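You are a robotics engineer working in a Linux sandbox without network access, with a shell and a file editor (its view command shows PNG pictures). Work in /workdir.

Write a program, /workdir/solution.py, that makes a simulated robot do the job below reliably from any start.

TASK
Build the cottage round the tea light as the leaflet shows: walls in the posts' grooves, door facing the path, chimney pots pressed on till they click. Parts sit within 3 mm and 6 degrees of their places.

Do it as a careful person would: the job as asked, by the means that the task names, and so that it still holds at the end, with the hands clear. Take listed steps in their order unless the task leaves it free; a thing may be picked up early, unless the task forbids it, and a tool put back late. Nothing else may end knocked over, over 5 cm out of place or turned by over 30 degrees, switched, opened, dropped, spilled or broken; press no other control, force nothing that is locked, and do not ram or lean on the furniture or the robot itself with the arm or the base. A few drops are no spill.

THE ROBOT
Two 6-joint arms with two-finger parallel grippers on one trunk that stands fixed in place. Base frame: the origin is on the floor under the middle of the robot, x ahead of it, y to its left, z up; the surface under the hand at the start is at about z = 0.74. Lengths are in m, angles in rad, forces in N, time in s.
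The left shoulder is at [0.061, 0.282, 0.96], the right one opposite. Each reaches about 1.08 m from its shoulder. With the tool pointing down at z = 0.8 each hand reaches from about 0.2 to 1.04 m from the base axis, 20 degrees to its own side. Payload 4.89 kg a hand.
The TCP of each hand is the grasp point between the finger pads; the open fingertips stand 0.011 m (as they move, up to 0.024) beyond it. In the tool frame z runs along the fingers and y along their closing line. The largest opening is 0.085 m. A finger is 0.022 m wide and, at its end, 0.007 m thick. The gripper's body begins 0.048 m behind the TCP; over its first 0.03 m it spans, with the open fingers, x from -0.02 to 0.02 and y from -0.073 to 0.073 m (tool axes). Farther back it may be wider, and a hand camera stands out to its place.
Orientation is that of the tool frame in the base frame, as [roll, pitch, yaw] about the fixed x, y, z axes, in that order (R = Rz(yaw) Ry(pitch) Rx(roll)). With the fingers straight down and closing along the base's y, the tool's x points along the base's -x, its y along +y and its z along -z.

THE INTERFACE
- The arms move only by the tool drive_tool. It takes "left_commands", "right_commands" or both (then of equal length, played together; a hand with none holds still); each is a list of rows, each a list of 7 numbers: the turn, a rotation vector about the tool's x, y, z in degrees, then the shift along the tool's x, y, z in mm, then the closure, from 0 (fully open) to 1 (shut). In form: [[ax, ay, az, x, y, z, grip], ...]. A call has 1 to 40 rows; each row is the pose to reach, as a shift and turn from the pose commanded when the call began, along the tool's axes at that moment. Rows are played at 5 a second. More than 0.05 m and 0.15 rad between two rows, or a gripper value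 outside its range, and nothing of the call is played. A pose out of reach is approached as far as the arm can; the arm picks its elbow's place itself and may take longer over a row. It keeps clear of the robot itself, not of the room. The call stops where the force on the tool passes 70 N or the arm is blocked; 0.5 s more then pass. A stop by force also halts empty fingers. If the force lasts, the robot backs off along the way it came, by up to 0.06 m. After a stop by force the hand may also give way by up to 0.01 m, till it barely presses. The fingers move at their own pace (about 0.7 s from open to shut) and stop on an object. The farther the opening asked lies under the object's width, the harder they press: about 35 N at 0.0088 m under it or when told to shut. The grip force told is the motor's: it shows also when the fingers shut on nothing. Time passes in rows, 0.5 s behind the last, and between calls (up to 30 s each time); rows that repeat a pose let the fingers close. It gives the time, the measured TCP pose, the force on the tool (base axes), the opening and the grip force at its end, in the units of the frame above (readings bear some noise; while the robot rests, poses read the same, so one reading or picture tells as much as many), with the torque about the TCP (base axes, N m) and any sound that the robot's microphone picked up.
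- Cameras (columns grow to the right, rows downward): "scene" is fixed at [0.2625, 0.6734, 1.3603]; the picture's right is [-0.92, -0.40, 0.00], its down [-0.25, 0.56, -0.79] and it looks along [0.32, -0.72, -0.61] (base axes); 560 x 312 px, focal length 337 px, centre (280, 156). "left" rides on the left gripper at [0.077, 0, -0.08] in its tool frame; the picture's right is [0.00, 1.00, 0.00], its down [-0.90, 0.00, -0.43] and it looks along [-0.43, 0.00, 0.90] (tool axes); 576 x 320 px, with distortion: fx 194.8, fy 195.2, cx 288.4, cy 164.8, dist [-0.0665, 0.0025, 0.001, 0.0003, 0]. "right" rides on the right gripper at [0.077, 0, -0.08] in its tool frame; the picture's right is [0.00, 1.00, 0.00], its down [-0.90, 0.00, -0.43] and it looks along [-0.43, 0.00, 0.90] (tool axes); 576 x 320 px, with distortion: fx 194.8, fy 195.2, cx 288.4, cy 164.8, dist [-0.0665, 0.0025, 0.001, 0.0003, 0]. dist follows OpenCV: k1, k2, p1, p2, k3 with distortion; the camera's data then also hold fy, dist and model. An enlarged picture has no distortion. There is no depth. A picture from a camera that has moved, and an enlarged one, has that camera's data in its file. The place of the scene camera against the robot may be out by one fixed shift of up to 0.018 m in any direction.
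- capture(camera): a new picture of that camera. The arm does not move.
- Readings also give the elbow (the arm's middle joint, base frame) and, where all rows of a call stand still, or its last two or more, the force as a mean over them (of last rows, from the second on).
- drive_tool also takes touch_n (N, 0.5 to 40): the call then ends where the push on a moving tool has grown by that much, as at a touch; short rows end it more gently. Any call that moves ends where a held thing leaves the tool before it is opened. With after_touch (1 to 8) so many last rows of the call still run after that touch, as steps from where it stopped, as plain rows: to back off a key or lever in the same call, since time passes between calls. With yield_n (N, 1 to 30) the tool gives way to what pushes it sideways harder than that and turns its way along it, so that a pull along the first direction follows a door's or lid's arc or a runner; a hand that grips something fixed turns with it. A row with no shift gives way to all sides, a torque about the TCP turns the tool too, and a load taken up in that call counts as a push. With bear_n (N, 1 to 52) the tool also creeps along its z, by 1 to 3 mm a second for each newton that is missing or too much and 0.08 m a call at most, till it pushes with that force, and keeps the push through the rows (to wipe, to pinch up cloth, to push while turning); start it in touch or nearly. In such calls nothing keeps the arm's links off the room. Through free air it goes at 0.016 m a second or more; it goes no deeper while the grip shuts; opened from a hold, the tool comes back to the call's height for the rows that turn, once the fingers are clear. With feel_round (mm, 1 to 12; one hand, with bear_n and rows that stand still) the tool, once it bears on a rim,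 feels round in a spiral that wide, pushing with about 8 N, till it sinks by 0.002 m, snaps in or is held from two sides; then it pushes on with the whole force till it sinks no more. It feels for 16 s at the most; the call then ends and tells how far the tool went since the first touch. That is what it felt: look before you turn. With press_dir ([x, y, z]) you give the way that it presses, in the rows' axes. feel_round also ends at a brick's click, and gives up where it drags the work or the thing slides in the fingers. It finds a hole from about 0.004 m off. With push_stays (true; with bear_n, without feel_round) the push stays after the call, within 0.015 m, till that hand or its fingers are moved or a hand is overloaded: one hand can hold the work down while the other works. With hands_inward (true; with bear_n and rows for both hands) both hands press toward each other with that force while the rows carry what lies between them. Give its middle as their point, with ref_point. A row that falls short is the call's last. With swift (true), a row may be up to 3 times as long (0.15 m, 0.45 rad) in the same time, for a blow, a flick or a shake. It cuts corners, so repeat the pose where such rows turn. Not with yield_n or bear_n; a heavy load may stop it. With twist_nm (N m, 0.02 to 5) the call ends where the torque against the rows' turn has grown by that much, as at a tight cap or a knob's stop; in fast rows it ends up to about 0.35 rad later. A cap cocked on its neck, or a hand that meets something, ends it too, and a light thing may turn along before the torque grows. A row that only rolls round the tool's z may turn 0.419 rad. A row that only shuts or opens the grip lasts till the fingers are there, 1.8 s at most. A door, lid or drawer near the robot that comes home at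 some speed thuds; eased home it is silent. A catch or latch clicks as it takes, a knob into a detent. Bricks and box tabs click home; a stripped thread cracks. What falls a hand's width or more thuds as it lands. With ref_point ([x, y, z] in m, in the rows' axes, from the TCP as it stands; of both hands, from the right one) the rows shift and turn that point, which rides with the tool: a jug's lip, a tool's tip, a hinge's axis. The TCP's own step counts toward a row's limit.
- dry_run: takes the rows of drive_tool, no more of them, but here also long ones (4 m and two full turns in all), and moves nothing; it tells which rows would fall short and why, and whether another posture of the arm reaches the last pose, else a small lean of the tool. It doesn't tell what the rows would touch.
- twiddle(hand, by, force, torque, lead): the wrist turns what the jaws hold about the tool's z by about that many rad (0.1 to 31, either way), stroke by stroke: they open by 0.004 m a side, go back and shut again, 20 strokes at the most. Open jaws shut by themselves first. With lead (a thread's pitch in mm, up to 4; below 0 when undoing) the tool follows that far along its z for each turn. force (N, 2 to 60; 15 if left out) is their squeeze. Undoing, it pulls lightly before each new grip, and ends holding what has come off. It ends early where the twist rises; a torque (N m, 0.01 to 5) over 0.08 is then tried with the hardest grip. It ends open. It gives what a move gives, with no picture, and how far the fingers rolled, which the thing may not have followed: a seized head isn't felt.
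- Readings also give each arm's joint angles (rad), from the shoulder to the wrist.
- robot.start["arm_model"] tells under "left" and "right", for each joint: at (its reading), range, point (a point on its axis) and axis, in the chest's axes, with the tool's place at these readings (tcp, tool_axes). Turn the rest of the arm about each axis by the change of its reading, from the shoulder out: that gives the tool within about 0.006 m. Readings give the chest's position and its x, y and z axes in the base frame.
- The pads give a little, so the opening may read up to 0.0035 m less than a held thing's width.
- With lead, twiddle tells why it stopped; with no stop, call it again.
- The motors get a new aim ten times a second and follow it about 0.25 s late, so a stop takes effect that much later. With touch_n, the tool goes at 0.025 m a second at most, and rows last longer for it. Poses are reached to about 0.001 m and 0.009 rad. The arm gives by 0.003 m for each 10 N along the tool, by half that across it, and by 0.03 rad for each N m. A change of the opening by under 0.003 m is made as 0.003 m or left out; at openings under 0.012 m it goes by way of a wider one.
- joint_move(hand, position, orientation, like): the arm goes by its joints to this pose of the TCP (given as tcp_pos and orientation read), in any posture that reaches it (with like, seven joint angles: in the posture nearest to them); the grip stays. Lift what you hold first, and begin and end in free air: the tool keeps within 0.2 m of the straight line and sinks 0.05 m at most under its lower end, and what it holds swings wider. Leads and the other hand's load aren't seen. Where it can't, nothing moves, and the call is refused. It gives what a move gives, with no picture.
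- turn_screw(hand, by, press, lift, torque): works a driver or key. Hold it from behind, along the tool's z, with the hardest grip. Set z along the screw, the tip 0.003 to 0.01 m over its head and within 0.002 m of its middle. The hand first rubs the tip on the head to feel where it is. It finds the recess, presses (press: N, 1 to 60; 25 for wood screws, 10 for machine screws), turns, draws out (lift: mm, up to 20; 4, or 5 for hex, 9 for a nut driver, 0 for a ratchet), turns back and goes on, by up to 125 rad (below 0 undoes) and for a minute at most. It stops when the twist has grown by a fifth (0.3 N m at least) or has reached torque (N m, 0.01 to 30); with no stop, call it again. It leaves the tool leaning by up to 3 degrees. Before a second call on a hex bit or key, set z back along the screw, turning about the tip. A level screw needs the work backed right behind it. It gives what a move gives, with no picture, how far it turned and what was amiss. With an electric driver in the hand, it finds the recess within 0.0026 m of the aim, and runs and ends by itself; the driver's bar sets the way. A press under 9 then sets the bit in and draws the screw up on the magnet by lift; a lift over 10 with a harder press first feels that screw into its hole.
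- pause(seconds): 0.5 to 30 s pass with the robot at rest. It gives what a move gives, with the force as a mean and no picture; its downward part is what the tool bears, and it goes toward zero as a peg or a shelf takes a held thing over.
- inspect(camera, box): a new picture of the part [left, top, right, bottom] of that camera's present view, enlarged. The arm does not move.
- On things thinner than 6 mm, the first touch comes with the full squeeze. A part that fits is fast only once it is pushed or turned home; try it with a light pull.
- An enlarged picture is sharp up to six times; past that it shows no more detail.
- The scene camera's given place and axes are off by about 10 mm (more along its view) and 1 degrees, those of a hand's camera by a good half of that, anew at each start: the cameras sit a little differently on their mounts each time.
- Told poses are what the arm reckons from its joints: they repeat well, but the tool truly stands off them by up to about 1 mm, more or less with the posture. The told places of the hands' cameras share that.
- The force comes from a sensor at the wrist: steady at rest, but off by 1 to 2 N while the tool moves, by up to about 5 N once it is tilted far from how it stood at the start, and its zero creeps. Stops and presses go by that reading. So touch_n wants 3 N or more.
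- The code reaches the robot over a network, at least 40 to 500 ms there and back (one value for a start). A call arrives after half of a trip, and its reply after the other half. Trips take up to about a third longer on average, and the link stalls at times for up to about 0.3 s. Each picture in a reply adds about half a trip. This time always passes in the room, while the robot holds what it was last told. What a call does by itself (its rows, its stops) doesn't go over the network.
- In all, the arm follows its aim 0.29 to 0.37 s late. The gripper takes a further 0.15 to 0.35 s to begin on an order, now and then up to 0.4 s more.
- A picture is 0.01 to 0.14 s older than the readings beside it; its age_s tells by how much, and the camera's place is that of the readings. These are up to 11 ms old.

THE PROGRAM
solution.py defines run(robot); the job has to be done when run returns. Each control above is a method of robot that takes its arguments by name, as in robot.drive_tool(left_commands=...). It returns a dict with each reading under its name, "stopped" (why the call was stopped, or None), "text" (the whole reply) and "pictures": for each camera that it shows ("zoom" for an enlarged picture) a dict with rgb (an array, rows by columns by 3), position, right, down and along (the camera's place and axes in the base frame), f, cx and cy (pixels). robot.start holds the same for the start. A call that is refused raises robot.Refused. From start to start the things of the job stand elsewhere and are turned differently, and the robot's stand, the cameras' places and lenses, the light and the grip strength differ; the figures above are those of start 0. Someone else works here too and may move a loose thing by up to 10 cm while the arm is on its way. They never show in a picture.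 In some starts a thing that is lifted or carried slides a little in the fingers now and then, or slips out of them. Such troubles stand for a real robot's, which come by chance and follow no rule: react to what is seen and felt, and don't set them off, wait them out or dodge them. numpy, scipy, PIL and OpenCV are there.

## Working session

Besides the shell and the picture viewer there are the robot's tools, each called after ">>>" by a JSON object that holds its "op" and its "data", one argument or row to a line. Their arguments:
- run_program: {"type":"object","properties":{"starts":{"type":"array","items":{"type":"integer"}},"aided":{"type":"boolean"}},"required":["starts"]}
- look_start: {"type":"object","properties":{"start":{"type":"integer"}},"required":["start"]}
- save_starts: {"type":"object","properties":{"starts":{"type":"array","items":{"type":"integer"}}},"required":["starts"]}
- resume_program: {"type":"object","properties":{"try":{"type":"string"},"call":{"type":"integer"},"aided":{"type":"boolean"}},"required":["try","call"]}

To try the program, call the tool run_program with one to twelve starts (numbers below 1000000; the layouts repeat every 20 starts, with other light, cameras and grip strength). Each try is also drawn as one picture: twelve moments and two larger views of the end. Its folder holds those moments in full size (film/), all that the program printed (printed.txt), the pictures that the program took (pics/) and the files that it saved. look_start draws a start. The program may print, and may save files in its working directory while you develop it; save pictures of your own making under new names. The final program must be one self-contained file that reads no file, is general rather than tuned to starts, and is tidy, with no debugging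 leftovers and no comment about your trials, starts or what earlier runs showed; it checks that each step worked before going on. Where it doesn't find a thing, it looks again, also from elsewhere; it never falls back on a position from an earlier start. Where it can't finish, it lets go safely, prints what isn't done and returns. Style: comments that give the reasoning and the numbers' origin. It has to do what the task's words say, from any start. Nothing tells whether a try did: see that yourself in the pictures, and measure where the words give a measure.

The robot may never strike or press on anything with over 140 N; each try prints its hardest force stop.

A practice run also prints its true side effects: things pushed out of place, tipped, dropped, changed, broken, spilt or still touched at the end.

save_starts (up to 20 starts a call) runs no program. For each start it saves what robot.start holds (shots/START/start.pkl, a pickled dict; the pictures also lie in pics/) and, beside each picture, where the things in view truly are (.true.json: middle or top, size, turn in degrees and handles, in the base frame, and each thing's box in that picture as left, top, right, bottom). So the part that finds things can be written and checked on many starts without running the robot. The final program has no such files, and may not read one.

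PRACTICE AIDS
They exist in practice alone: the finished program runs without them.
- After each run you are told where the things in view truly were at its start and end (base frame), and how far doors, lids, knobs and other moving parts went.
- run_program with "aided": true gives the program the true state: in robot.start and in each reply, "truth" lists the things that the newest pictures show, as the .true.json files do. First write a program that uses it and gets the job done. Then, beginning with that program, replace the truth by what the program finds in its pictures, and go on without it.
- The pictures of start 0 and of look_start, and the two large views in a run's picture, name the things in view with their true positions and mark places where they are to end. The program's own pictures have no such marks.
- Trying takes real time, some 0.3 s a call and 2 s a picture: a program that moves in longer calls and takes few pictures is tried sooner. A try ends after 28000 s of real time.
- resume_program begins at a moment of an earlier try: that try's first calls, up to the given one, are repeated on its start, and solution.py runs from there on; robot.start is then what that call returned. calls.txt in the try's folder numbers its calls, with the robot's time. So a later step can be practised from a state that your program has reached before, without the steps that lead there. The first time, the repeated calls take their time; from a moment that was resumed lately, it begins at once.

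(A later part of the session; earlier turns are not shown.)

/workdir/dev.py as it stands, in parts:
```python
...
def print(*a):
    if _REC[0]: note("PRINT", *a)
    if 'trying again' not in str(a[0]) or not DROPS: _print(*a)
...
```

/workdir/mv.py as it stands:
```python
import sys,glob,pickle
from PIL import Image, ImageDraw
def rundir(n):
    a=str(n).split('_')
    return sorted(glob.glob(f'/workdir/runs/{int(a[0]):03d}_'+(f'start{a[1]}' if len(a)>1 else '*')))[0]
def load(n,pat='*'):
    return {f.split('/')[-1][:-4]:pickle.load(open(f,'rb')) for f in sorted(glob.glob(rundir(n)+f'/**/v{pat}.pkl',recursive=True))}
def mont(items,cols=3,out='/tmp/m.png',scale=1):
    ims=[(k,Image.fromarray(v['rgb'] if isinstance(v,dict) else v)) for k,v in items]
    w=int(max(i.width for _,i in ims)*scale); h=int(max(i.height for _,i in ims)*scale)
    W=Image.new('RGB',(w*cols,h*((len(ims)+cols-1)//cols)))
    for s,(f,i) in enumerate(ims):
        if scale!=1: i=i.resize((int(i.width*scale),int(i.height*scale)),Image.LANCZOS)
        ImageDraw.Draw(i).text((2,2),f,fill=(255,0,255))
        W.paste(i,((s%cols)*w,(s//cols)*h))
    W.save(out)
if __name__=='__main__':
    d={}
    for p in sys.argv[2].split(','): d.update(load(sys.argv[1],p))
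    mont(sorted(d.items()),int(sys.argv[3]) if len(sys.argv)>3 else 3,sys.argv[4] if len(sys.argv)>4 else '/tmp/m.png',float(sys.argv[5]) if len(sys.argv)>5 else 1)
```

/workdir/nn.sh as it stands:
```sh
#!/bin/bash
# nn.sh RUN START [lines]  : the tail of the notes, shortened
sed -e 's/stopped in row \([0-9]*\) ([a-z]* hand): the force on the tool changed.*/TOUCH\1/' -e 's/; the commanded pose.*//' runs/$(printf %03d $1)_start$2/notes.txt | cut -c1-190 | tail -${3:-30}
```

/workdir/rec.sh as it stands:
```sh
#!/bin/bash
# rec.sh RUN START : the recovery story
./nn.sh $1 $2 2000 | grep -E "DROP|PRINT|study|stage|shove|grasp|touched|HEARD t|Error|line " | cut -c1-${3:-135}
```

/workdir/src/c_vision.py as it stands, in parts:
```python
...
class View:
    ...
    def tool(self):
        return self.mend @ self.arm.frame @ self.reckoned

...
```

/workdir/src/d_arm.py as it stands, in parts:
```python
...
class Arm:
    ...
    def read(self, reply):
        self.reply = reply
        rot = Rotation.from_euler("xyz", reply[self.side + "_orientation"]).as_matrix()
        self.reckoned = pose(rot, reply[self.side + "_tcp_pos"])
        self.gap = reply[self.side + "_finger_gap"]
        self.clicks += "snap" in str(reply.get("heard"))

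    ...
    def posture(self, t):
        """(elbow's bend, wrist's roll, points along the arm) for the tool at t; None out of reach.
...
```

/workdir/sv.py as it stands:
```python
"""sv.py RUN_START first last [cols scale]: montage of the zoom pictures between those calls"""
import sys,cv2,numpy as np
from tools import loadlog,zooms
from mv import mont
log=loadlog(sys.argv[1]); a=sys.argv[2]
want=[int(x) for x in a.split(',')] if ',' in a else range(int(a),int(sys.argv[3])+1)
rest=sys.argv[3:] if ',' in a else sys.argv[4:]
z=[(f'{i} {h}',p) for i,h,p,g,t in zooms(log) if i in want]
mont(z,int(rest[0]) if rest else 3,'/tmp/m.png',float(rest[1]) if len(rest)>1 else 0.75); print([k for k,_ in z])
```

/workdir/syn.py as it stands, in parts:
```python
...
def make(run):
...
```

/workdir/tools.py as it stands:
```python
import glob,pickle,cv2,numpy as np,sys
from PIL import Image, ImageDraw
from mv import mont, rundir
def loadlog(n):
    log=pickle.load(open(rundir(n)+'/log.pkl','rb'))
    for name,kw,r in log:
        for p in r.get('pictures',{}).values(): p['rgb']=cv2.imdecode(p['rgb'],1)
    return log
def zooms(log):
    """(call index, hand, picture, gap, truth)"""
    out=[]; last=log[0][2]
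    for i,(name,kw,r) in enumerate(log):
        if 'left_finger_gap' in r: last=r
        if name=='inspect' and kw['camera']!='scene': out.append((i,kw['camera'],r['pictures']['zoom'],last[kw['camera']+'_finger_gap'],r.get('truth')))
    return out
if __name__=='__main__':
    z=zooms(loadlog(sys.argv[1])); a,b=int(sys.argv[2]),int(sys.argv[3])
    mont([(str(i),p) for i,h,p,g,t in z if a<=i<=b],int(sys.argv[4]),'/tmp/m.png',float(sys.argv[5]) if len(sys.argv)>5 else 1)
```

>>> {"op": "run_program", "data": {
  "starts": [24,54,56,55,58,59,61,63]
}}

```text
start 24: the program ran to its end; ended at 745 s after 331 calls; force stops 0; side effects: none; picture: runs/022_start24/film.png
truly, at the start (base frame, m): battery tea light middle [0.769, -0.316, 0.769], turned 109.0 degrees; grooved corner post middle [0.53, -0.18, 0.796], turned -90.0 degrees; grooved corner post middle [0.588, -0.18, 0.796], turned 0.0 degrees; grooved corner post middle [0.646, -0.18, 0.796], turned -180.0 degrees; grooved corner post middle [0.704, -0.18, 0.796], turned -90.0 degrees; plain wall middle [0.665, 0.118, 0.788], turned -90.0 degrees; window wall middle [0.51, 0.118, 0.788], turned -90.0 degrees; window wall middle [0.73, 0.118, 0.788], turned -90.0 degrees; door wall middle [0.585, 0.118, 0.788], turned -90.0 degrees; cottage roof middle [0.694, 0.296, 0.787], turned 78.0 degrees; fir tree middle [0.69, -0.362, 0.786], turned 30.0 degrees; chimney pot middle [0.676, -0.223, 0.762], turned 65.0 degrees; chimney pot middle [0.487, -0.266, 0.762], turned 11.0 degrees; cottage base middle [0.62, -0.04, 0.761], turned -90.0 degrees; blue plug middle [0.556, -0.579, 0.747], turned -1.0 degrees; cottage project board middle [0.62, -0.04, 0.751], turned -90.0 degrees
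truly, at the end (base frame, m): battery tea light middle [0.645, -0.04, 0.784], turned 110.0 degrees; grooved corner post middle [0.607, -0.086, 0.799], turned 1.0 degrees; grooved corner post middle [0.607, 0.006, 0.799], turned -90.0 degrees; grooved corner post middle [0.683, -0.086, 0.799], turned 90.0 degrees; grooved corner post middle [0.683, 0.006, 0.799], turned -180.0 degrees; plain wall middle [0.683, -0.04, 0.803], turned -90.0 degrees; window wall middle [0.516, -0.36, 0.788], turned -90.0 degrees; window wall middle [0.73, 0.118, 0.788], turned -90.0 degrees; door wall middle [0.585, 0.118, 0.788], turned -90.0 degrees; cottage roof middle [0.694, 0.296, 0.787], turned 78.0 degrees; fir tree middle [0.69, -0.362, 0.786], turned 30.0 degrees; chimney pot middle [0.676, -0.223, 0.762], turned 65.0 degrees; chimney pot middle [0.487, -0.266, 0.762], turned 11.0 degrees; red plug middle [0.496, -0.569, 0.747], turned -1.0 degrees; blue plug middle [0.556, -0.579, 0.747], turned -1.0 degrees; black plug middle [0.526, -0.644, 0.747], turned -1.0 degrees
no clear way for the left hand, while drawing back
no clear way for the left hand, while drawing back
no clear way for the left hand, while drawing back
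no clear way for the left hand, while drawing back
no clear way for the left hand, while drawing back
no clear way for the left hand, while drawing back
no clear way for the left hand, while drawing back
no clear way for the left hand, while drawing back
Not finished: the window wall could not be put in its place. Not in place: window wall, window wall, door wall, roof, chimney pot, chimney pot, fir tree.
no clear way for the left hand, while drawing back
calls 331 t 722 cpu 121

start 54: the program ran to its end; ended at 1749 s after 1101 calls; force stops 0; side effects: none; picture: runs/022_start54/film.png
truly, at the start (base frame, m): battery tea light middle [0.546, -0.483, 0.765], turned 169.0 degrees; grooved corner post middle [0.58, -0.23, 0.796], turned -90.0 degrees; grooved corner post middle [0.638, -0.23, 0.796], turned 0.0 degrees; grooved corner post middle [0.696, -0.23, 0.796], turned -180.0 degrees; grooved corner post middle [0.754, -0.23, 0.796], turned -90.0 degrees; plain wall middle [0.715, 0.068, 0.788], turned -90.0 degrees; window wall middle [0.56, 0.068, 0.788], turned -90.0 degrees; window wall middle [0.78, 0.068, 0.788], turned -90.0 degrees; door wall middle [0.635, 0.068, 0.788], turned -90.0 degrees; cottage roof middle [0.593, 0.238, 0.787], turned 8.0 degrees; fir tree middle [0.649, -0.332, 0.786], turned -104.0 degrees; chimney pot middle [0.47, -0.377, 0.751], turned -131.0 degrees; chimney pot middle [0.602, -0.5, 0.751], turned 72.0 degrees; cottage base middle [0.67, -0.09, 0.761], turned -90.0 degrees; cottage project board middle [0.67, -0.09, 0.751], turned -90.0 degrees; red plug middle [0.546, -0.619, 0.747], turned -1.0 degrees
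truly, at the end (base frame, m): battery tea light middle [0.694, -0.09, 0.784], turned -143.0 degrees; grooved corner post middle [0.655, -0.14, 0.809], turned 90.0 degrees; grooved corner post middle [0.657, -0.044, 0.799], turned -90.0 degrees; grooved corner post middle [0.733, -0.137, 0.799], turned 91.0 degrees; grooved corner post middle [0.733, -0.045, 0.799], turned 180.0 degrees; plain wall middle [0.733, -0.09, 0.803], turned -90.0 degrees; window wall middle [0.693, -0.139, 0.803], turned 3.0 degrees; window wall middle [0.694, -0.045, 0.803], turned 0.0 degrees; door wall middle [0.655, -0.09, 0.803], turned 89.0 degrees; cottage roof middle [0.694, -0.087, 0.877], turned -91.0 degrees; fir tree middle [0.649, -0.332, 0.786], turned -104.0 degrees; chimney pot middle [0.47, -0.377, 0.751], turned -131.0 degrees; chimney pot middle [0.602, -0.5, 0.751], turned 72.0 degrees; cottage base middle [0.669, -0.091, 0.761], turned -90.0 degrees; cottage project board middle [0.67, -0.09, 0.751], turned -90.0 degrees; cottage leaflet middle [0.922, -0.09, 0.873], turned -90.0 degrees
Not finished: dev budget. Not in place: roof, chimney pot, chimney pot, fir tree.
File "solution.py", line 1406, in rest
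    self.go(arm, vantage(arm))
    ~~~~~~~^^^^^^^^^^^^^^^^^^^
  File "solution.py", line 1397, in go
    stopped = arm.drive(path)
  File "solution.py", line 840, in drive
    reply = self.robot.drive_tool(**{self.side + "_commands": np.array(rows).tolist()}, **options)
  File "solution.py", line 2487, in drive
    if arm is None or _PEND[0] is None: return call(**kw)
                                               ~~~~^^^^^^
  File "solution.py", line 2437, in call
    if s.n > 1100 or _time.process_time() > 1200: raise RuntimeError('dev budget')
                                                  ^^^^^^^^^^^^^^^^^^^^^^^^^^^^^^^^
RuntimeError: dev budget

calls 1101 t 1749 cpu 162

start 56: the program ran to its end; ended at 1653 s after 725 calls; force stops 0; side effects: none; picture: runs/022_start56/film.png
truly, at the start (base frame, m): battery tea light middle [0.827, -0.346, 0.769], turned 82.0 degrees; grooved corner post middle [0.63, -0.18, 0.796], turned -90.0 degrees; grooved corner post middle [0.688, -0.18, 0.796], turned 0.0 degrees; grooved corner post middle [0.746, -0.18, 0.796], turned -180.0 degrees; grooved corner post middle [0.804, -0.18, 0.796], turned -90.0 degrees; plain wall middle [0.765, 0.118, 0.788], turned -90.0 degrees; window wall middle [0.61, 0.118, 0.788], turned -90.0 degrees; window wall middle [0.83, 0.118, 0.788], turned -90.0 degrees; door wall middle [0.685, 0.118, 0.788], turned -90.0 degrees; cottage roof middle [0.617, 0.283, 0.787], turned 117.0 degrees; fir tree middle [0.637, -0.296, 0.786], turned -125.0 degrees; chimney pot middle [0.556, -0.12, 0.751], turned 114.0 degrees; chimney pot middle [0.604, -0.449, 0.751], turned -76.0 degrees; cottage base middle [0.72, -0.04, 0.761], turned -90.0 degrees; cottage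 project board middle [0.72, -0.04, 0.751], turned -90.0 degrees; red plug middle [0.596, -0.569, 0.747], turned -1.0 degrees
truly, at the end (base frame, m): battery tea light middle [0.746, -0.04, 0.784], turned 97.0 degrees; grooved corner post middle [0.708, -0.085, 0.799], turned 0.0 degrees; grooved corner post middle [0.708, 0.007, 0.799], turned -90.0 degrees; grooved corner post middle [0.784, -0.085, 0.799], turned 90.0 degrees; grooved corner post middle [0.784, 0.006, 0.799], turned 180.0 degrees; plain wall middle [0.784, -0.04, 0.803], turned -90.0 degrees; window wall middle [0.747, -0.086, 0.803], turned -180.0 degrees; window wall middle [0.747, 0.006, 0.803], turned -1.0 degrees; door wall middle [0.709, -0.04, 0.803], turned -90.0 degrees; cottage roof middle [0.747, -0.039, 0.872], turned 90.0 degrees; fir tree middle [0.682, -0.08, 0.777], turned -10.0 degrees; chimney pot middle [0.791, -0.04, 0.909], turned 180.0 degrees; chimney pot middle [0.703, -0.039, 0.909], turned -53.0 degrees; cottage base middle [0.72, -0.039, 0.761], turned -90.0 degrees; cottage project board middle [0.72, -0.04, 0.751], turned -90.0 degrees; cottage leaflet middle [0.971, -0.04, 0.873], turned -90.0 degrees
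the left camera finds no place to look from; looking elsewhere
the left camera finds no place to look from; looking elsewhere
Not finished: dev budget. Not in place: fir tree.
File "solution.py", line 1406, in rest
    self.go(arm, vantage(arm))
    ~~~~~~~^^^^^^^^^^^^^^^^^^^
  File "solution.py", line 1397, in go
    stopped = arm.drive(path)
  File "solution.py", line 840, in drive
    reply = self.robot.drive_tool(**{self.side + "_commands": np.array(rows).tolist()}, **options)
  File "solution.py", line 2487, in drive
    if arm is None or _PEND[0] is None: return call(**kw)
                                               ~~~~^^^^^^
  File "solution.py", line 2437, in call
    if s.n > 1100 or _time.process_time() > 1200: raise RuntimeError('dev budget')
                                                  ^^^^^^^^^^^^^^^^^^^^^^^^^^^^^^^^
RuntimeError: dev budget

calls 725 t 1653 cpu 1396

start 55: the program ran to its end; ended at 715 s after 405 calls; force stops 0; side effects: none; picture: runs/022_start55/film.png
truly, at the start (base frame, m): battery tea light middle [0.5, -0.371, 0.764], turned -73.0 degrees; grooved corner post middle [0.58, -0.18, 0.796], turned -90.0 degrees; grooved corner post middle [0.638, -0.18, 0.796], turned 0.0 degrees; grooved corner post middle [0.696, -0.18, 0.796], turned -180.0 degrees; grooved corner post middle [0.754, -0.18, 0.796], turned -90.0 degrees; plain wall middle [0.715, 0.118, 0.788], turned -90.0 degrees; window wall middle [0.56, 0.118, 0.788], turned -90.0 degrees; window wall middle [0.78, 0.118, 0.788], turned -90.0 degrees; door wall middle [0.635, 0.118, 0.788], turned -90.0 degrees; cottage roof middle [0.646, 0.257, 0.787], turned 142.0 degrees; fir tree middle [0.795, -0.347, 0.786], turned 2.0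 degrees; chimney pot middle [0.653, -0.277, 0.762], turned 99.0 degrees; chimney pot middle [0.764, -0.301, 0.762], turned -19.0 degrees; cottage base middle [0.67, -0.04, 0.761], turned -90.0 degrees; cottage project board middle [0.67, -0.04, 0.751], turned -90.0 degrees; red plug middle [0.546, -0.569, 0.747], turned -1.0 degrees
truly, at the end (base frame, m): battery tea light middle [0.697, -0.039, 0.784], turned -70.0 degrees; grooved corner post middle [0.658, -0.086, 0.799], turned 1.0 degrees; grooved corner post middle [0.657, 0.006, 0.799], turned -90.0 degrees; grooved corner post middle [0.734, -0.086, 0.799], turned 90.0 degrees; grooved corner post middle [0.733, 0.006, 0.799], turned -180.0 degrees; plain wall middle [0.734, -0.04, 0.803], turned -90.0 degrees; window wall middle [0.696, -0.086, 0.803], turned 1.0 degrees; window wall middle [0.696, 0.006, 0.803], turned 0.0 degrees; door wall middle [0.657, -0.041, 0.803], turned -90.0 degrees; cottage roof middle [0.696, -0.041, 0.871], turned 90.0 degrees; fir tree middle [0.602, -0.086, 0.791], turned 11.0 degrees; chimney pot middle [0.74, -0.041, 0.909], turned 112.0 degrees; chimney pot middle [0.652, -0.041, 0.909], turned -4.0 degrees; cottage base middle [0.67, -0.04, 0.761], turned -90.0 degrees; cottage project board middle [0.67, -0.04, 0.751], turned -90.0 degrees; red plug middle [0.546, -0.569, 0.747], turned -1.0 degrees
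The cottage is built.
calls 405 t 715 cpu 56

start 58: the program ran to its end; ended at 1122 s after 584 calls; force stops 0; side effects: none; picture: runs/022_start58/film.png
truly, at the start (base frame, m): battery tea light middle [0.639, -0.293, 0.769], turned -156.0 degrees; grooved corner post middle [0.58, -0.08, 0.796], turned -90.0 degrees; grooved corner post middle [0.638, -0.08, 0.796], turned 0.0 degrees; grooved corner post middle [0.696, -0.08, 0.796], turned -180.0 degrees; grooved corner post middle [0.754, -0.08, 0.796], turned -90.0 degrees; plain wall middle [0.715, 0.218, 0.788], turned -90.0 degrees; window wall middle [0.56, 0.218, 0.788], turned -90.0 degrees; window wall middle [0.78, 0.218, 0.788], turned -90.0 degrees; door wall middle [0.635, 0.218, 0.788], turned -90.0 degrees; cottage roof middle [0.72, 0.389, 0.787], turned -45.0 degrees; fir tree middle [0.641, -0.19, 0.786], turned -91.0 degrees; chimney pot middle [0.789, 0.075, 0.762], turned -21.0 degrees; chimney pot middle [0.47, -0.048, 0.751], turned -9.0 degrees; red plug middle [0.546, -0.469, 0.747], turned -1.0 degrees; blue plug middle [0.606, -0.479, 0.747], turned -1.0 degrees; cottage base middle [0.67, 0.06, 0.761], turned -90.0 degrees
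truly, at the end (base frame, m): battery tea light middle [0.695, 0.06, 0.784], turned -156.0 degrees; grooved corner post middle [0.658, 0.105, 0.799], turned -90.0 degrees; grooved corner post middle [0.733, 0.013, 0.799], turned 90.0 degrees; grooved corner post middle [0.733, 0.105, 0.799], turned -180.0 degrees; grooved corner post middle [0.658, 0.013, 0.799], turned 0.0 degrees; plain wall middle [0.733, 0.06, 0.803], turned -90.0 degrees; window wall middle [0.695, 0.013, 0.803], turned 0.0 degrees; window wall middle [0.696, 0.106, 0.803], turned 0.0 degrees; door wall middle [0.658, 0.059, 0.803], turned -90.0 degrees; cottage roof middle [0.696, 0.058, 0.871], turned -90.0 degrees; fir tree middle [0.601, 0.014, 0.791], turned -60.0 degrees; chimney pot middle [0.652, 0.058, 0.909], turned -20.0 degrees; chimney pot middle [0.74, 0.058, 0.909], turned -8.0 degrees; cottage base middle [0.669, 0.059, 0.761], turned -90.0 degrees; cottage project board middle [0.67, 0.06, 0.751], turned -90.0 degrees; folded blue t-shirt middle [0.63, 0.6, 0.771], turned -89.0 degrees
The cottage is built.
calls 584 t 1122 cpu 190

start 59: the program ran to its end; ended at 1425 s after 746 calls; force stops 0; side effects: none; picture: runs/022_start59/film.png
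truly, at the start (base frame, m): battery tea light middle [0.676, -0.279, 0.769], turned 64.0 degrees; grooved corner post middle [0.53, -0.23, 0.796], turned -90.0 degrees; grooved corner post middle [0.588, -0.23, 0.796], turned 0.0 degrees; grooved corner post middle [0.646, -0.23, 0.796], turned -180.0 degrees; grooved corner post middle [0.704, -0.23, 0.796], turned -90.0 degrees; plain wall middle [0.665, 0.068, 0.788], turned -90.0 degrees; window wall middle [0.51, 0.068, 0.788], turned -90.0 degrees; window wall middle [0.73, 0.068, 0.788], turned -90.0 degrees; door wall middle [0.585, 0.068, 0.788], turned -90.0 degrees; cottage roof middle [0.535, 0.224, 0.787], turned 160.0 degrees; fir tree middle [0.496, -0.311, 0.786], turned -77.0 degrees; chimney pot middle [0.772, -0.372, 0.762], turned -19.0 degrees; chimney pot middle [0.494, -0.442, 0.762], turned -71.0 degrees; red plug middle [0.496, -0.619, 0.747], turned -1.0 degrees; blue plug middle [0.556, -0.629, 0.747], turned -1.0 degrees; cottage base middle [0.62, -0.09, 0.761], turned -90.0 degrees
truly, at the end (base frame, m): battery tea light middle [0.644, -0.089, 0.784], turned 35.0 degrees; grooved corner post middle [0.607, -0.136, 0.799], turned 0.0 degrees; grooved corner post middle [0.606, -0.044, 0.799], turned -90.0 degrees; grooved corner post middle [0.683, -0.136, 0.799], turned 90.0 degrees; grooved corner post middle [0.682, -0.044, 0.799], turned -179.0 degrees; plain wall middle [0.683, -0.089, 0.803], turned -90.0 degrees; window wall middle [0.645, -0.136, 0.803], turned -180.0 degrees; window wall middle [0.645, -0.044, 0.803], turned 0.0 degrees; door wall middle [0.606, -0.09, 0.803], turned -90.0 degrees; cottage roof middle [0.644, -0.09, 0.871], turned 90.0 degrees;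 fir tree middle [0.55, -0.136, 0.791], turned -60.0 degrees; chimney pot middle [0.6, -0.09, 0.909], turned -30.0 degrees; chimney pot middle [0.688, -0.09, 0.909], turned -70.0 degrees; cottage base middle [0.618, -0.09, 0.761], turned -90.0 degrees; cottage project board middle [0.619, -0.09, 0.751], turned -90.0 degrees; red plug middle [0.496, -0.619, 0.747], turned -1.0 degrees
the right camera finds no place to look from; looking elsewhere
the right camera finds no place to look from; looking elsewhere
the right camera finds no place to look from; looking elsewhere
the right camera finds no place to look from; looking elsewhere
the right camera finds no place to look from; looking elsewhere
the right camera finds no place to look from; looking elsewhere
The cottage is built.
calls 746 t 1425 cpu 394

start 61: the program ran to its end; ended at 887 s after 521 calls; force stops 0; side effects: none; picture: runs/022_start61/film.png
truly, at the start (base frame, m): battery tea light middle [0.681, -0.325, 0.769], turned -40.0 degrees; grooved corner post middle [0.53, -0.23, 0.796], turned -90.0 degrees; grooved corner post middle [0.588, -0.23, 0.796], turned 0.0 degrees; grooved corner post middle [0.646, -0.23, 0.796], turned -180.0 degrees; grooved corner post middle [0.704, -0.23, 0.796], turned -90.0 degrees; plain wall middle [0.665, 0.068, 0.788], turned -90.0 degrees; window wall middle [0.51, 0.068, 0.788], turned -90.0 degrees; window wall middle [0.73, 0.068, 0.788], turned -90.0 degrees; door wall middle [0.585, 0.068, 0.788], turned -90.0 degrees; cottage roof middle [0.511, 0.216, 0.787], turned -41.0 degrees; fir tree middle [0.485, -0.362, 0.786], turned 168.0 degrees; chimney pot middle [0.418, -0.227, 0.751], turned 42.0 degrees; chimney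 pot middle [0.513, -0.303, 0.762], turned -157.0 degrees; cottage base middle [0.62, -0.09, 0.761], turned -90.0 degrees; cottage project board middle [0.62, -0.09, 0.751], turned -90.0 degrees; blue plug middle [0.556, -0.629, 0.747], turned -1.0 degrees
truly, at the end (base frame, m): battery tea light middle [0.645, -0.091, 0.784], turned -41.0 degrees; grooved corner post middle [0.607, -0.137, 0.799], turned -1.0 degrees; grooved corner post middle [0.607, -0.044, 0.799], turned -90.0 degrees; grooved corner post middle [0.684, -0.137, 0.799], turned 90.0 degrees; grooved corner post middle [0.684, -0.044, 0.799], turned 180.0 degrees; plain wall middle [0.683, -0.09, 0.803], turned -90.0 degrees; window wall middle [0.645, -0.137, 0.803], turned 0.0 degrees; window wall middle [0.645, -0.045, 0.803], turned 0.0 degrees; door wall middle [0.607, -0.09, 0.803], turned -90.0 degrees; cottage roof middle [0.646, -0.09, 0.871], turned -90.0 degrees; fir tree middle [0.552, -0.137, 0.791], turned 180.0 degrees; chimney pot middle [0.69, -0.09, 0.909], turned 40.0 degrees; chimney pot middle [0.602, -0.09, 0.909], turned -145.0 degrees; cottage base middle [0.619, -0.091, 0.761], turned -90.0 degrees; cottage project board middle [0.62, -0.09, 0.751], turned -90.0 degrees; red plug middle [0.496, -0.619, 0.747], turned -1.0 degrees
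The cottage is built.
calls 521 t 887 cpu 99

start 63: the program ran to its end; ended at 769 s after 462 calls; force stops 0; side effects: none; picture: runs/022_start63/film.png
truly, at the start (base frame, m): battery tea light middle [0.521, -0.199, 0.769], turned 17.0 degrees; grooved corner post middle [0.53, -0.13, 0.796], turned -90.0 degrees; grooved corner post middle [0.588, -0.13, 0.796], turned 0.0 degrees; grooved corner post middle [0.646, -0.13, 0.796], turned -180.0 degrees; grooved corner post middle [0.704, -0.13, 0.796], turned -90.0 degrees; plain wall middle [0.665, 0.168, 0.788], turned -90.0 degrees; window wall middle [0.51, 0.168, 0.788], turned -90.0 degrees; window wall middle [0.73, 0.168, 0.788], turned -90.0 degrees; door wall middle [0.585, 0.168, 0.788], turned -90.0 degrees; cottage roof middle [0.484, 0.302, 0.787], turned 21.0 degrees; fir tree middle [0.496, -0.358, 0.786], turned -60.0 degrees; chimney pot middle [0.663, -0.232, 0.762], turned -171.0 degrees; chimney pot middle [0.437, -0.253, 0.751], turned -174.0 degrees; folded blue t-shirt middle [0.58, 0.55, 0.771], turned -89.0 degrees; folded blue t-shirt middle [0.59, 0.554, 0.75], turned -91.0 degrees; cottage base middle [0.62, 0.01, 0.761], turned -90.0 degrees
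truly, at the end (base frame, m): battery tea light middle [0.645, 0.01, 0.784], turned 19.0 degrees; grooved corner post middle [0.607, -0.036, 0.799], turned -1.0 degrees; grooved corner post middle [0.607, 0.056, 0.799], turned -90.0 degrees; grooved corner post middle [0.683, -0.036, 0.799], turned 90.0 degrees; grooved corner post middle [0.683, 0.056, 0.799], turned 179.0 degrees; plain wall middle [0.683, 0.009, 0.803], turned -90.0 degrees; window wall middle [0.645, -0.036, 0.803], turned 0.0 degrees; window wall middle [0.646, 0.055, 0.803], turned 0.0 degrees; door wall middle [0.608, 0.01, 0.803], turned -90.0 degrees; cottage roof middle [0.645, 0.011, 0.871], turned 90.0 degrees; fir tree middle [0.551, -0.036, 0.791], turned -45.0 degrees; chimney pot middle [0.601, 0.011, 0.909], turned -178.0 degrees; chimney pot middle [0.689, 0.01, 0.909], turned 178.0 degrees; cottage base middle [0.619, 0.01, 0.761], turned -90.0 degrees; cottage project board middle [0.62, 0.01, 0.751], turned -90.0 degrees; red plug middle [0.496, -0.519, 0.747], turned -1.0 degrees
The cottage is built.
calls 462 t 768 cpu 73
```

```bash
cd /workdir; ./rec.sh 22 24 150 | tail -32 | head -24; echo; ./nn.sh 22 24 400 | grep -n -A14 "stage window" | grep -v anchor | tail -22
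```

```text
[211 444s] study plain wall <[32.2, 163.5, -14.9] yaw 90.1 tilt 0.1> 0.90 95 inf
[213 450s] grasp plain wall left 1.03 26.0m 0.0m [-0.0, -0.0, 90.07] [0.0, 0.0, 89.77]
[234 492s] grasp window wall left 0.70 26.0m 0.0m [0.19, -0.19, -90.08] [0.0, 0.0, -15.55]m
[242 511s] INJECTED DROP window wall 8
[243 515s] HEARD thud
[243 515s] PRINT the window wall slipped out of the fingers; trying again
[254 537s] study window wall <[-110.8, 160.8, -15.5] yaw 90.2 tilt 0.7> 0.48 -17 8.97
[262 560s] study window wall <[-86.2, 25.7, 2.7] yaw 148.5 tilt 90.0> 0.96 145 123.87
[264 566s] stage window wall left 5.71 85.0m <[-105.0, 367.0, -13.0] yaw 180.0 tilt 90.0>
[271 593s] PRINT the window wall slipped out of the fingers; trying again
[282 616s] study window wall <[-49.2, 89.3, 2.7] yaw 147.1 tilt 90.0> 0.94 137 111.95
[284 622s] stage window wall left 6.54 85.0m <[-105.0, 367.0, -13.0] yaw 0.0 tilt 90.0>
[292 651s] PRINT the window wall slipped out of the fingers; trying again
[302 671s] study window wall <[-120.5, 53.6, 2.4] yaw 145.1 tilt 90.3> 0.96 142 111.02
[304 677s] stage window wall left 13.89 85.0m <[-105.0, 330.0, -15.0] yaw -90.0 tilt 0.0>
[313 711s] PRINT the left hand was stopped: out of reach; trying again
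[317 722s] PRINT no clear way for the left hand, while drawing back
[317 722s] PRINT no clear way for the left hand, while drawing back
[319 722s] PRINT no clear way for the left hand; trying again
[319 722s] PRINT no clear way for the left hand, while drawing back
[321 722s] PRINT no clear way for the left hand; trying again
[321 722s] PRINT no clear way for the left hand, while drawing back
[323 722s] PRINT no clear way for the left hand; trying again
[323 722s] PRINT no clear way for the left hand, while drawing back

164-[296 658s] base [-0.7, -0.61, 0.7]m 0.16 0.84
165-[302 671s] painted window wall 1.00
166-[302 671s] study window wall <[-120.5, 53.6, 2.4] yaw 145.1 tilt 90.3> 0.96 142 111.02
167-[304 677s] post <[64.1, 46.0, 0.0] yaw -179.6 tilt 0.0> 0.75
168-[304 677s] post <[64.1, -46.1, 0.0] yaw 90.3 tilt 0.0> 0.80
169-[304 677s] post <[-12.1, 46.1, 0.0] yaw -90.3 tilt 0.0> 0.77
170-[304 677s] post <[-12.1, -46.2, 0.0] yaw 0.8 tilt 0.0> 0.84
171:[304 677s] stage window wall left 13.89 85.0m <[-105.0, 330.0, -15.0] yaw -90.0 tilt 0.0>
172-[308 698s] last look window wall [1.02, -0.48, -0.21, 2.99, 1.65, -1.37]m 0.96
173-[311 703s] gripped 66.5m 66.0m [0.36, 0.2, -0.47]m [1.2, 0.39, 1.7]
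174-[313 711s] PRINT the left hand was stopped: out of reach; trying again
175-[317 722s] PRINT no clear way for the left hand, while drawing back
176-[317 722s] PRINT no clear way for the left hand, while drawing back
177-[319 722s] base [-0.73, -1.07, -1.49]m 13.8m 0.86
178-[319 722s] PRINT no clear way for the left hand; trying again
179-[319 722s] PRINT no clear way for the left hand, while drawing back
180-[321 722s] base [-0.75, -1.04, -1.5]m 9.5m 0.86
181-[321 722s] PRINT no clear way for the left hand; trying again
182-[321 722s] PRINT no clear way for the left hand, while drawing back
183-[323 722s] base [-0.74, -1.03, -1.51]m 14.3m 0.86
184-[323 722s] PRINT no clear way for the left hand; trying again
185-[323 722s] PRINT no clear way for the left hand, while drawing back
```

```bash
cd /workdir && ./nn.sh 22 54 4000 | grep -E "DROP|PRINT|study|stage|shove|grasp|touched|HEARD t|sits|base" | cut -c1-140 | sed -n '8,75p'
```

```text
[124 215s] grasp post right 0.72 40.0m 0.0m [0.0, 0.0, 90.25] [0.0, 0.0, -0.0]m
[131 231s] INJECTED DROP post 8
[132 234s] PRINT the post slipped out of the fingers; trying again
[136 239s] base [-1.33, 0.19, -0.03]m 38.9m 0.90
[142 251s] study post <[86.2, -13.6, 8.7] yaw -144.3 tilt 89.7> 0.85 156 1.58
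[145 264s] study post <[85.7, -13.9, 8.6] yaw -144.2 tilt 89.8> 0.80 203 26.70
[145 264s] stage post right 4.96 29.0m <[-105.0, -352.0, -6.0] yaw 180.0 tilt 90.0>
[164 328s] study post <[-102.9, -351.4, -6.5] yaw -179.1 tilt 90.5> 0.81 143 22.32
[164 328s] grasp post right 8.49 40.0m 0.0m [-29.22, 28.82, 87.32] [41.35, -41.35, 82.94]
[204 400s] sits post [0.04, 0.13, 0.65]m [0.14, 0.05, 0.27] 0.77 [138, 88, 23, 73]
[204 400s] grasp post right 0.71 40.0m 0.0m [0.0, 0.0, 90.17] [0.0, 0.0, -0.0]m
[226 435s] sits post [-0.05, 0.04, -0.34]m [0.04, 0.02, -0.53] 0.77 [152, 122, 51, 80]
[226 435s] grasp post right 0.72 40.0m 0.0m [0.0, 0.0, 90.38] [0.0, 0.0, 0.0]
[233 450s] INJECTED DROP post 0
[234 452s] PRINT the post slipped out of the fingers; trying again
[238 456s] base [-1.63, -0.34, 0.01]m -0.15 0.94
[244 467s] study post <[-32.9, -139.8, -2.9] yaw 0.5 tilt 0.4> 0.92 106 35.38
[244 467s] grasp post right 1.62 40.0m 0.0m [-0.0, -0.0, 0.5] [0.0, 0.0, -90.0]
[263 502s] sits post [0.91, -0.38, -0.57]m [-0.02, -0.09, -0.05] 0.86 [113, -34, -86, 63]
[263 502s] grasp post right 0.65 40.0m 0.0m [0.0, 0.0, -0.11] [0.0, 0.0, 90.0]
[270 517s] INJECTED DROP post 2
[271 519s] PRINT the post slipped out of the fingers; trying again
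[275 524s] base [-1.73, -0.05, 0.0]m -0.17 0.95
[281 535s] study post <[-121.6, -164.5, -4.9] yaw 169.7 tilt 92.4> 0.57 9 17.97
[284 548s] study post <[-193.5, -168.8, -15.3] yaw 90.8 tilt 76.8> 0.71 101 11.75
[284 548s] grasp post right 7.46 40.0m 0.0m [-0.45, 50.33, 0.66] [-20.78, -20.78, -88.25]
[317 606s] sits post [0.34, -0.76, -0.57]m [-0.17, 0.14, -0.46] 0.76 [131, 98, 46, 82]
[321 619s] grasp plain wall left 0.40 26.0m 0.0m [-0.06, 0.06, -89.97] [-0.0, -0.0, -90.55]
[340 651s] sits plain wall [-0.3, -0.4, -0.31]m [-0.27, -0.15, -0.05] 0.94 [76]
[342 654s] grasp window wall left 0.67 26.0m 0.0m [0.17, -0.17, -89.94] [0.0, 0.0, -0.93]
[360 686s] sits window wall [0.21, -0.1, -0.32]m [0.23, -0.12, -0.33] 0.79 [68]
[364 691s] grasp window wall left 0.73 26.0m 0.0m [0.32, -0.32, -89.94] [0.0, 0.0, -0.86]
[386 728s] sits window wall [0.45, -0.04, -0.15]m [-0.3, 0.07, 0.38] 0.78 [73]
[392 739s] grasp door wall left 0.37 26.0m 0.0m [0.06, -0.06, -89.95] [0.0, 0.0, -89.75]
[399 752s] INJECTED DROP door wall 0
[400 754s] PRINT the door wall slipped out of the fingers; trying again
[404 759s] base [-1.48, 0.05, -0.04]m -0.18 0.96
[410 770s] study door wall <[-46.0, 161.7, -12.9] yaw 89.8 tilt 77.3> 0.90 96 41.52
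[414 780s] grasp door wall left 12.34 85.0m 28.0m [-0.14, -32.28, -0.13] [68.75, 0.23, -165.97]
[436 817s] sits door wall [-0.17, 0.12, -0.3]m [0.22, 0.12, -0.28] 0.95 [89]
[445 834s] sits plain wall [-0.18, -0.08, -0.28]m [0.07, -0.05, -0.44] 0.97 [69]
[453 848s] sits window wall [0.08, 0.13, -0.47]m [-0.19, 0.01, -0.31] 0.91 [104]
[460 857s] sits window wall [-0.46, 0.08, -0.24]m [0.16, -0.2, -0.03] 0.89 [87]
[469 872s] sits door wall [-0.02, 0.01, -0.7]m [-0.06, -0.17, -0.2] 0.93 [108]
[469 872s] grasp roof left 0.63 36.0m 0.0m [-0.0, 0.0, -81.95] [0.0, 0.0, -0.0]m
[542 970s] PRINT the roof does not go into its place; trying again
[550 985s] base [-1.64, -0.03, -0.03]m -0.18 0.96
[556 997s] study roof <[10.8, 329.4, -9.0] yaw -0.4 tilt 0.1> 0.90 105 inf
[556 997s] grasp roof left 1.44 36.0m 0.0m [-0.0, 0.0, -0.38] [0.0, 0.0, 0.0]
[643 1113s] PRINT the roof does not go into its place; trying again
[651 1128s] base [-1.62, -0.65, 0.14]m -0.17 0.96
[657 1140s] study roof <[9.6, 329.2, -8.9] yaw 0.5 tilt 0.1> 0.90 103 inf
[657 1140s] grasp roof left 2.69 36.0m 0.0m [0.12, -26.5, 0.49] [0.0, -26.5, 0.0]
[737 1246s] PRINT the roof does not go into its place; trying again
[745 1261s] base [-1.2, -0.58, -0.02]m -0.11 0.97
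[751 1272s] study roof <[10.6, 329.8, -9.2] yaw 0.5 tilt 0.0> 0.90 105 inf
[751 1272s] grasp roof left 3.85 36.0m 0.0m [-0.0, 0.0, 0.45] [0.0, 0.0, 180.0]
[834 1385s] PRINT the roof does not go into its place; trying again
[841 1396s] base [-1.63, -0.62, -0.05]m -67.5m 0.96
[847 1407s] study roof <[24.6, 0.1, 80.4] yaw 179.4 tilt 5.5> 0.88 101 inf
[847 1407s] grasp roof right 1.22 36.0m 0.0m [-5.46, 0.2, -0.63] [0.0, 0.0, 0.0]
[921 1502s] PRINT the roof does not go into its place; trying again
[928 1511s] base [-1.76, -0.68, -0.02]m -45.0m 0.96
[934 1522s] study roof <[24.2, -1.2, 80.6] yaw -0.3 tilt 5.6> 0.86 94 inf
[934 1522s] grasp roof right 3.87 36.0m 0.0m [-5.53, -26.25, 1.05] [0.0, -26.5, 0.0]
[1003 1610s] PRINT the roof does not go into its place; trying again
[1010 1620s] base [-1.81, -0.75, -0.01]m 8.1m 0.96
[1016 1631s] study roof <[26.7, -7.1, 83.4] yaw 0.3 tilt 7.7> 0.91 111 inf
```

```bash
cd /workdir && ./rec.sh 22 56 150 | grep -v "line " | tail -22;  grep -h " base " runs/022_*/notes.txt | cut -c1-80 | awk '{$1="";$2=""; print}' | head -40 | column -c 200
```

```text
[638 1380s] grasp chimney pot right 1.12 40.0m 0.0m [-0.0, 0.0, -45.43] [0.0, 0.0, -29.92]
[661 1418s] grasp fir tree right 0.59 50.0m 0.0m [-0.0, -0.0, -5.6] [0.0, 0.0, 0.0]
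[668 1431s] INJECTED DROP fir tree 6
[669 1434s] PRINT the fir tree slipped out of the fingers; trying again
[679 1449s] study fir tree <[-38.9, -64.2, 16.9] yaw 84.5 tilt 105.8> 0.69 37 inf
[681 1455s] study fir tree <[-39.2, -64.0, 18.2] yaw 84.8 tilt 107.1> 0.70 58 inf
[681 1455s] PRINT the fir tree lies where the hands can't take it; trying again
[690 1499s] study fir tree <[-39.4, -63.3, 17.9] yaw 84.8 tilt 107.9> 0.68 35 inf
[692 1504s] study fir tree <[-39.5, -63.8, 18.1] yaw 84.7 tilt 107.3> 0.70 56 inf
[692 1504s] PRINT the fir tree lies where the hands can't take it; trying again
[701 1548s] study fir tree <[-39.6, -63.6, 18.6] yaw 84.8 tilt 107.8> 0.68 36 inf
[703 1554s] study fir tree <[-39.6, -63.9, 18.6] yaw 84.8 tilt 107.5> 0.69 55 inf
[703 1554s] PRINT the fir tree lies where the hands can't take it; trying again
[712 1598s] study fir tree <[-39.6, -63.8, 18.9] yaw 84.4 tilt 107.5> 0.68 34 inf
[714 1604s] study fir tree <[-39.5, -63.8, 18.5] yaw -8.1 tilt 107.4> 0.69 53 inf
[714 1604s] PRINT the fir tree lies where the hands can't take it; trying again
[723 1647s] study fir tree <[-39.6, -64.0, 18.5] yaw 84.8 tilt 107.5> 0.69 37 inf
[725 1653s] study fir tree <[-39.6, -64.0, 18.5] yaw 84.8 tilt 107.4> 0.70 56 inf
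[725 1653s] PRINT the fir tree lies where the hands can't take it; trying again
[725 1653s] PRINT Not finished: dev budget. Not in place: fir tree.
    if s.n > 1100 or _time.process_time() > 1200: raise RuntimeError('dev budget')
RuntimeError: dev budgetbash: column: command not found
```

```bash
cd /workdir && cat > t17.py <<'E'
from syn import *
import off
log=off.loadlog('22_24')
room=make('22_24'); arm=room.left
for i in range(304,318):
    n,kw,r=log[i]
    if 'left_orientation' in r:
        arm.read(r); p=arm.posture(arm.tool)
        print(i,n,len(kw.get('left_commands',[])),np.round(arm.tool[:3,3]*1000),np.round(arm.tool[:3,2],2),np.round(r['left_joint angles'],2),p and (round(p[0],2),round(p[1])),str(r['stopped'])[:50], [l for l in r['text'].split('\n') if 'reach' in l][:1])
print(log[0][2]['arm_model']['left']['range'])
E
python3 t17.py; python3 sv.py 22_54 277,279,281,284,316,317 3 0.8
```

```text
305 drive_tool 1 [ -7. -53. 176.] [ 0.  0. -1.] [ 0.57  0.67  0.    1.18  1.86  1.57 -1.52] (np.float64(1.18), 87) None []
306 drive_tool 23 [-88.  63. 119.] [-0.18 -0.35 -0.92] [0.32 0.42 0.   1.8  2.15 1.18 0.81] (np.float64(1.8), -47) None []
307 drive_tool 8 [-102.   84.   35.] [-0.21 -0.4  -0.89] [0.26 0.52 0.   1.92 2.34 1.11 1.19] (np.float64(1.92), -68) None []
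309 drive_tool 2 [-101.   83.   34.] [-0.22 -0.4  -0.89] [0.27 0.53 0.   1.92 2.33 1.12 1.19] (np.float64(1.91), -68) None []
310 drive_tool 3 [-100.   83.   21.] [-0.22 -0.4  -0.89] [0.27 0.56 0.   1.92 2.36 1.11 1.19] (np.float64(1.92), -68) None []
311 drive_tool 1 [-100.   83.   21.] [-0.22 -0.4  -0.89] [0.27 0.56 0.   1.92 2.36 1.12 1.19] (np.float64(1.92), -68) None []
312 drive_tool 5 [-100.   83.   45.] [-0.22 -0.4  -0.89] [0.27 0.51 0.   1.91 2.3  1.12 1.19] (np.float64(1.91), -68) None []
313 drive_tool 23 [-123.  330.   51.] [ 0.89  0.01 -0.45] [-0.01  1.03  0.    2.62  4.76  1.57  0.  ] (np.float64(2.62), 0) None ['left hand out of reach, approached as far as the arm can: row 22 (row 22: joint 4 at its end (1 is at the shoulder); short by 0.015 m and 0.0 rad)']
314 drive_tool 20 [-124. -320.   37.] [ 0.89  0.01 -0.45] [1.13 1.29 0.   0.92 2.9  2.52 0.77] (np.float64(0.91), -44) None []
315 drive_tool 9 [-124. -319.   20.] [ 0.89  0.01 -0.45] [1.13 1.32 0.   0.9  2.91 2.52 0.77] (np.float64(0.9), -44) stopped in row 8 (left hand): the force on the too []
316 drive_tool 1 [-123. -320.   20.] [ 0.89  0.01 -0.45] [1.13 1.32 0.   0.9  2.91 2.52 0.77] (np.float64(0.89), -44) None []
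317 drive_tool 4 [-123. -320.   64.] [ 0.89  0.01 -0.45] [1.13 1.24 0.   0.94 2.87 2.52 0.77] (np.float64(0.93), -44) None []
[[-2.96706, 2.96706], [-1.65806, 1.95477], [0.0, 0.0], [0.03491, 2.86234], [-1.15192, 4.76475], [-2.96706, 2.96706], [-3.05433, 3.05433]]
['277 right', '279 right', '281 right', '284 right', '316 right', '317 left']
```

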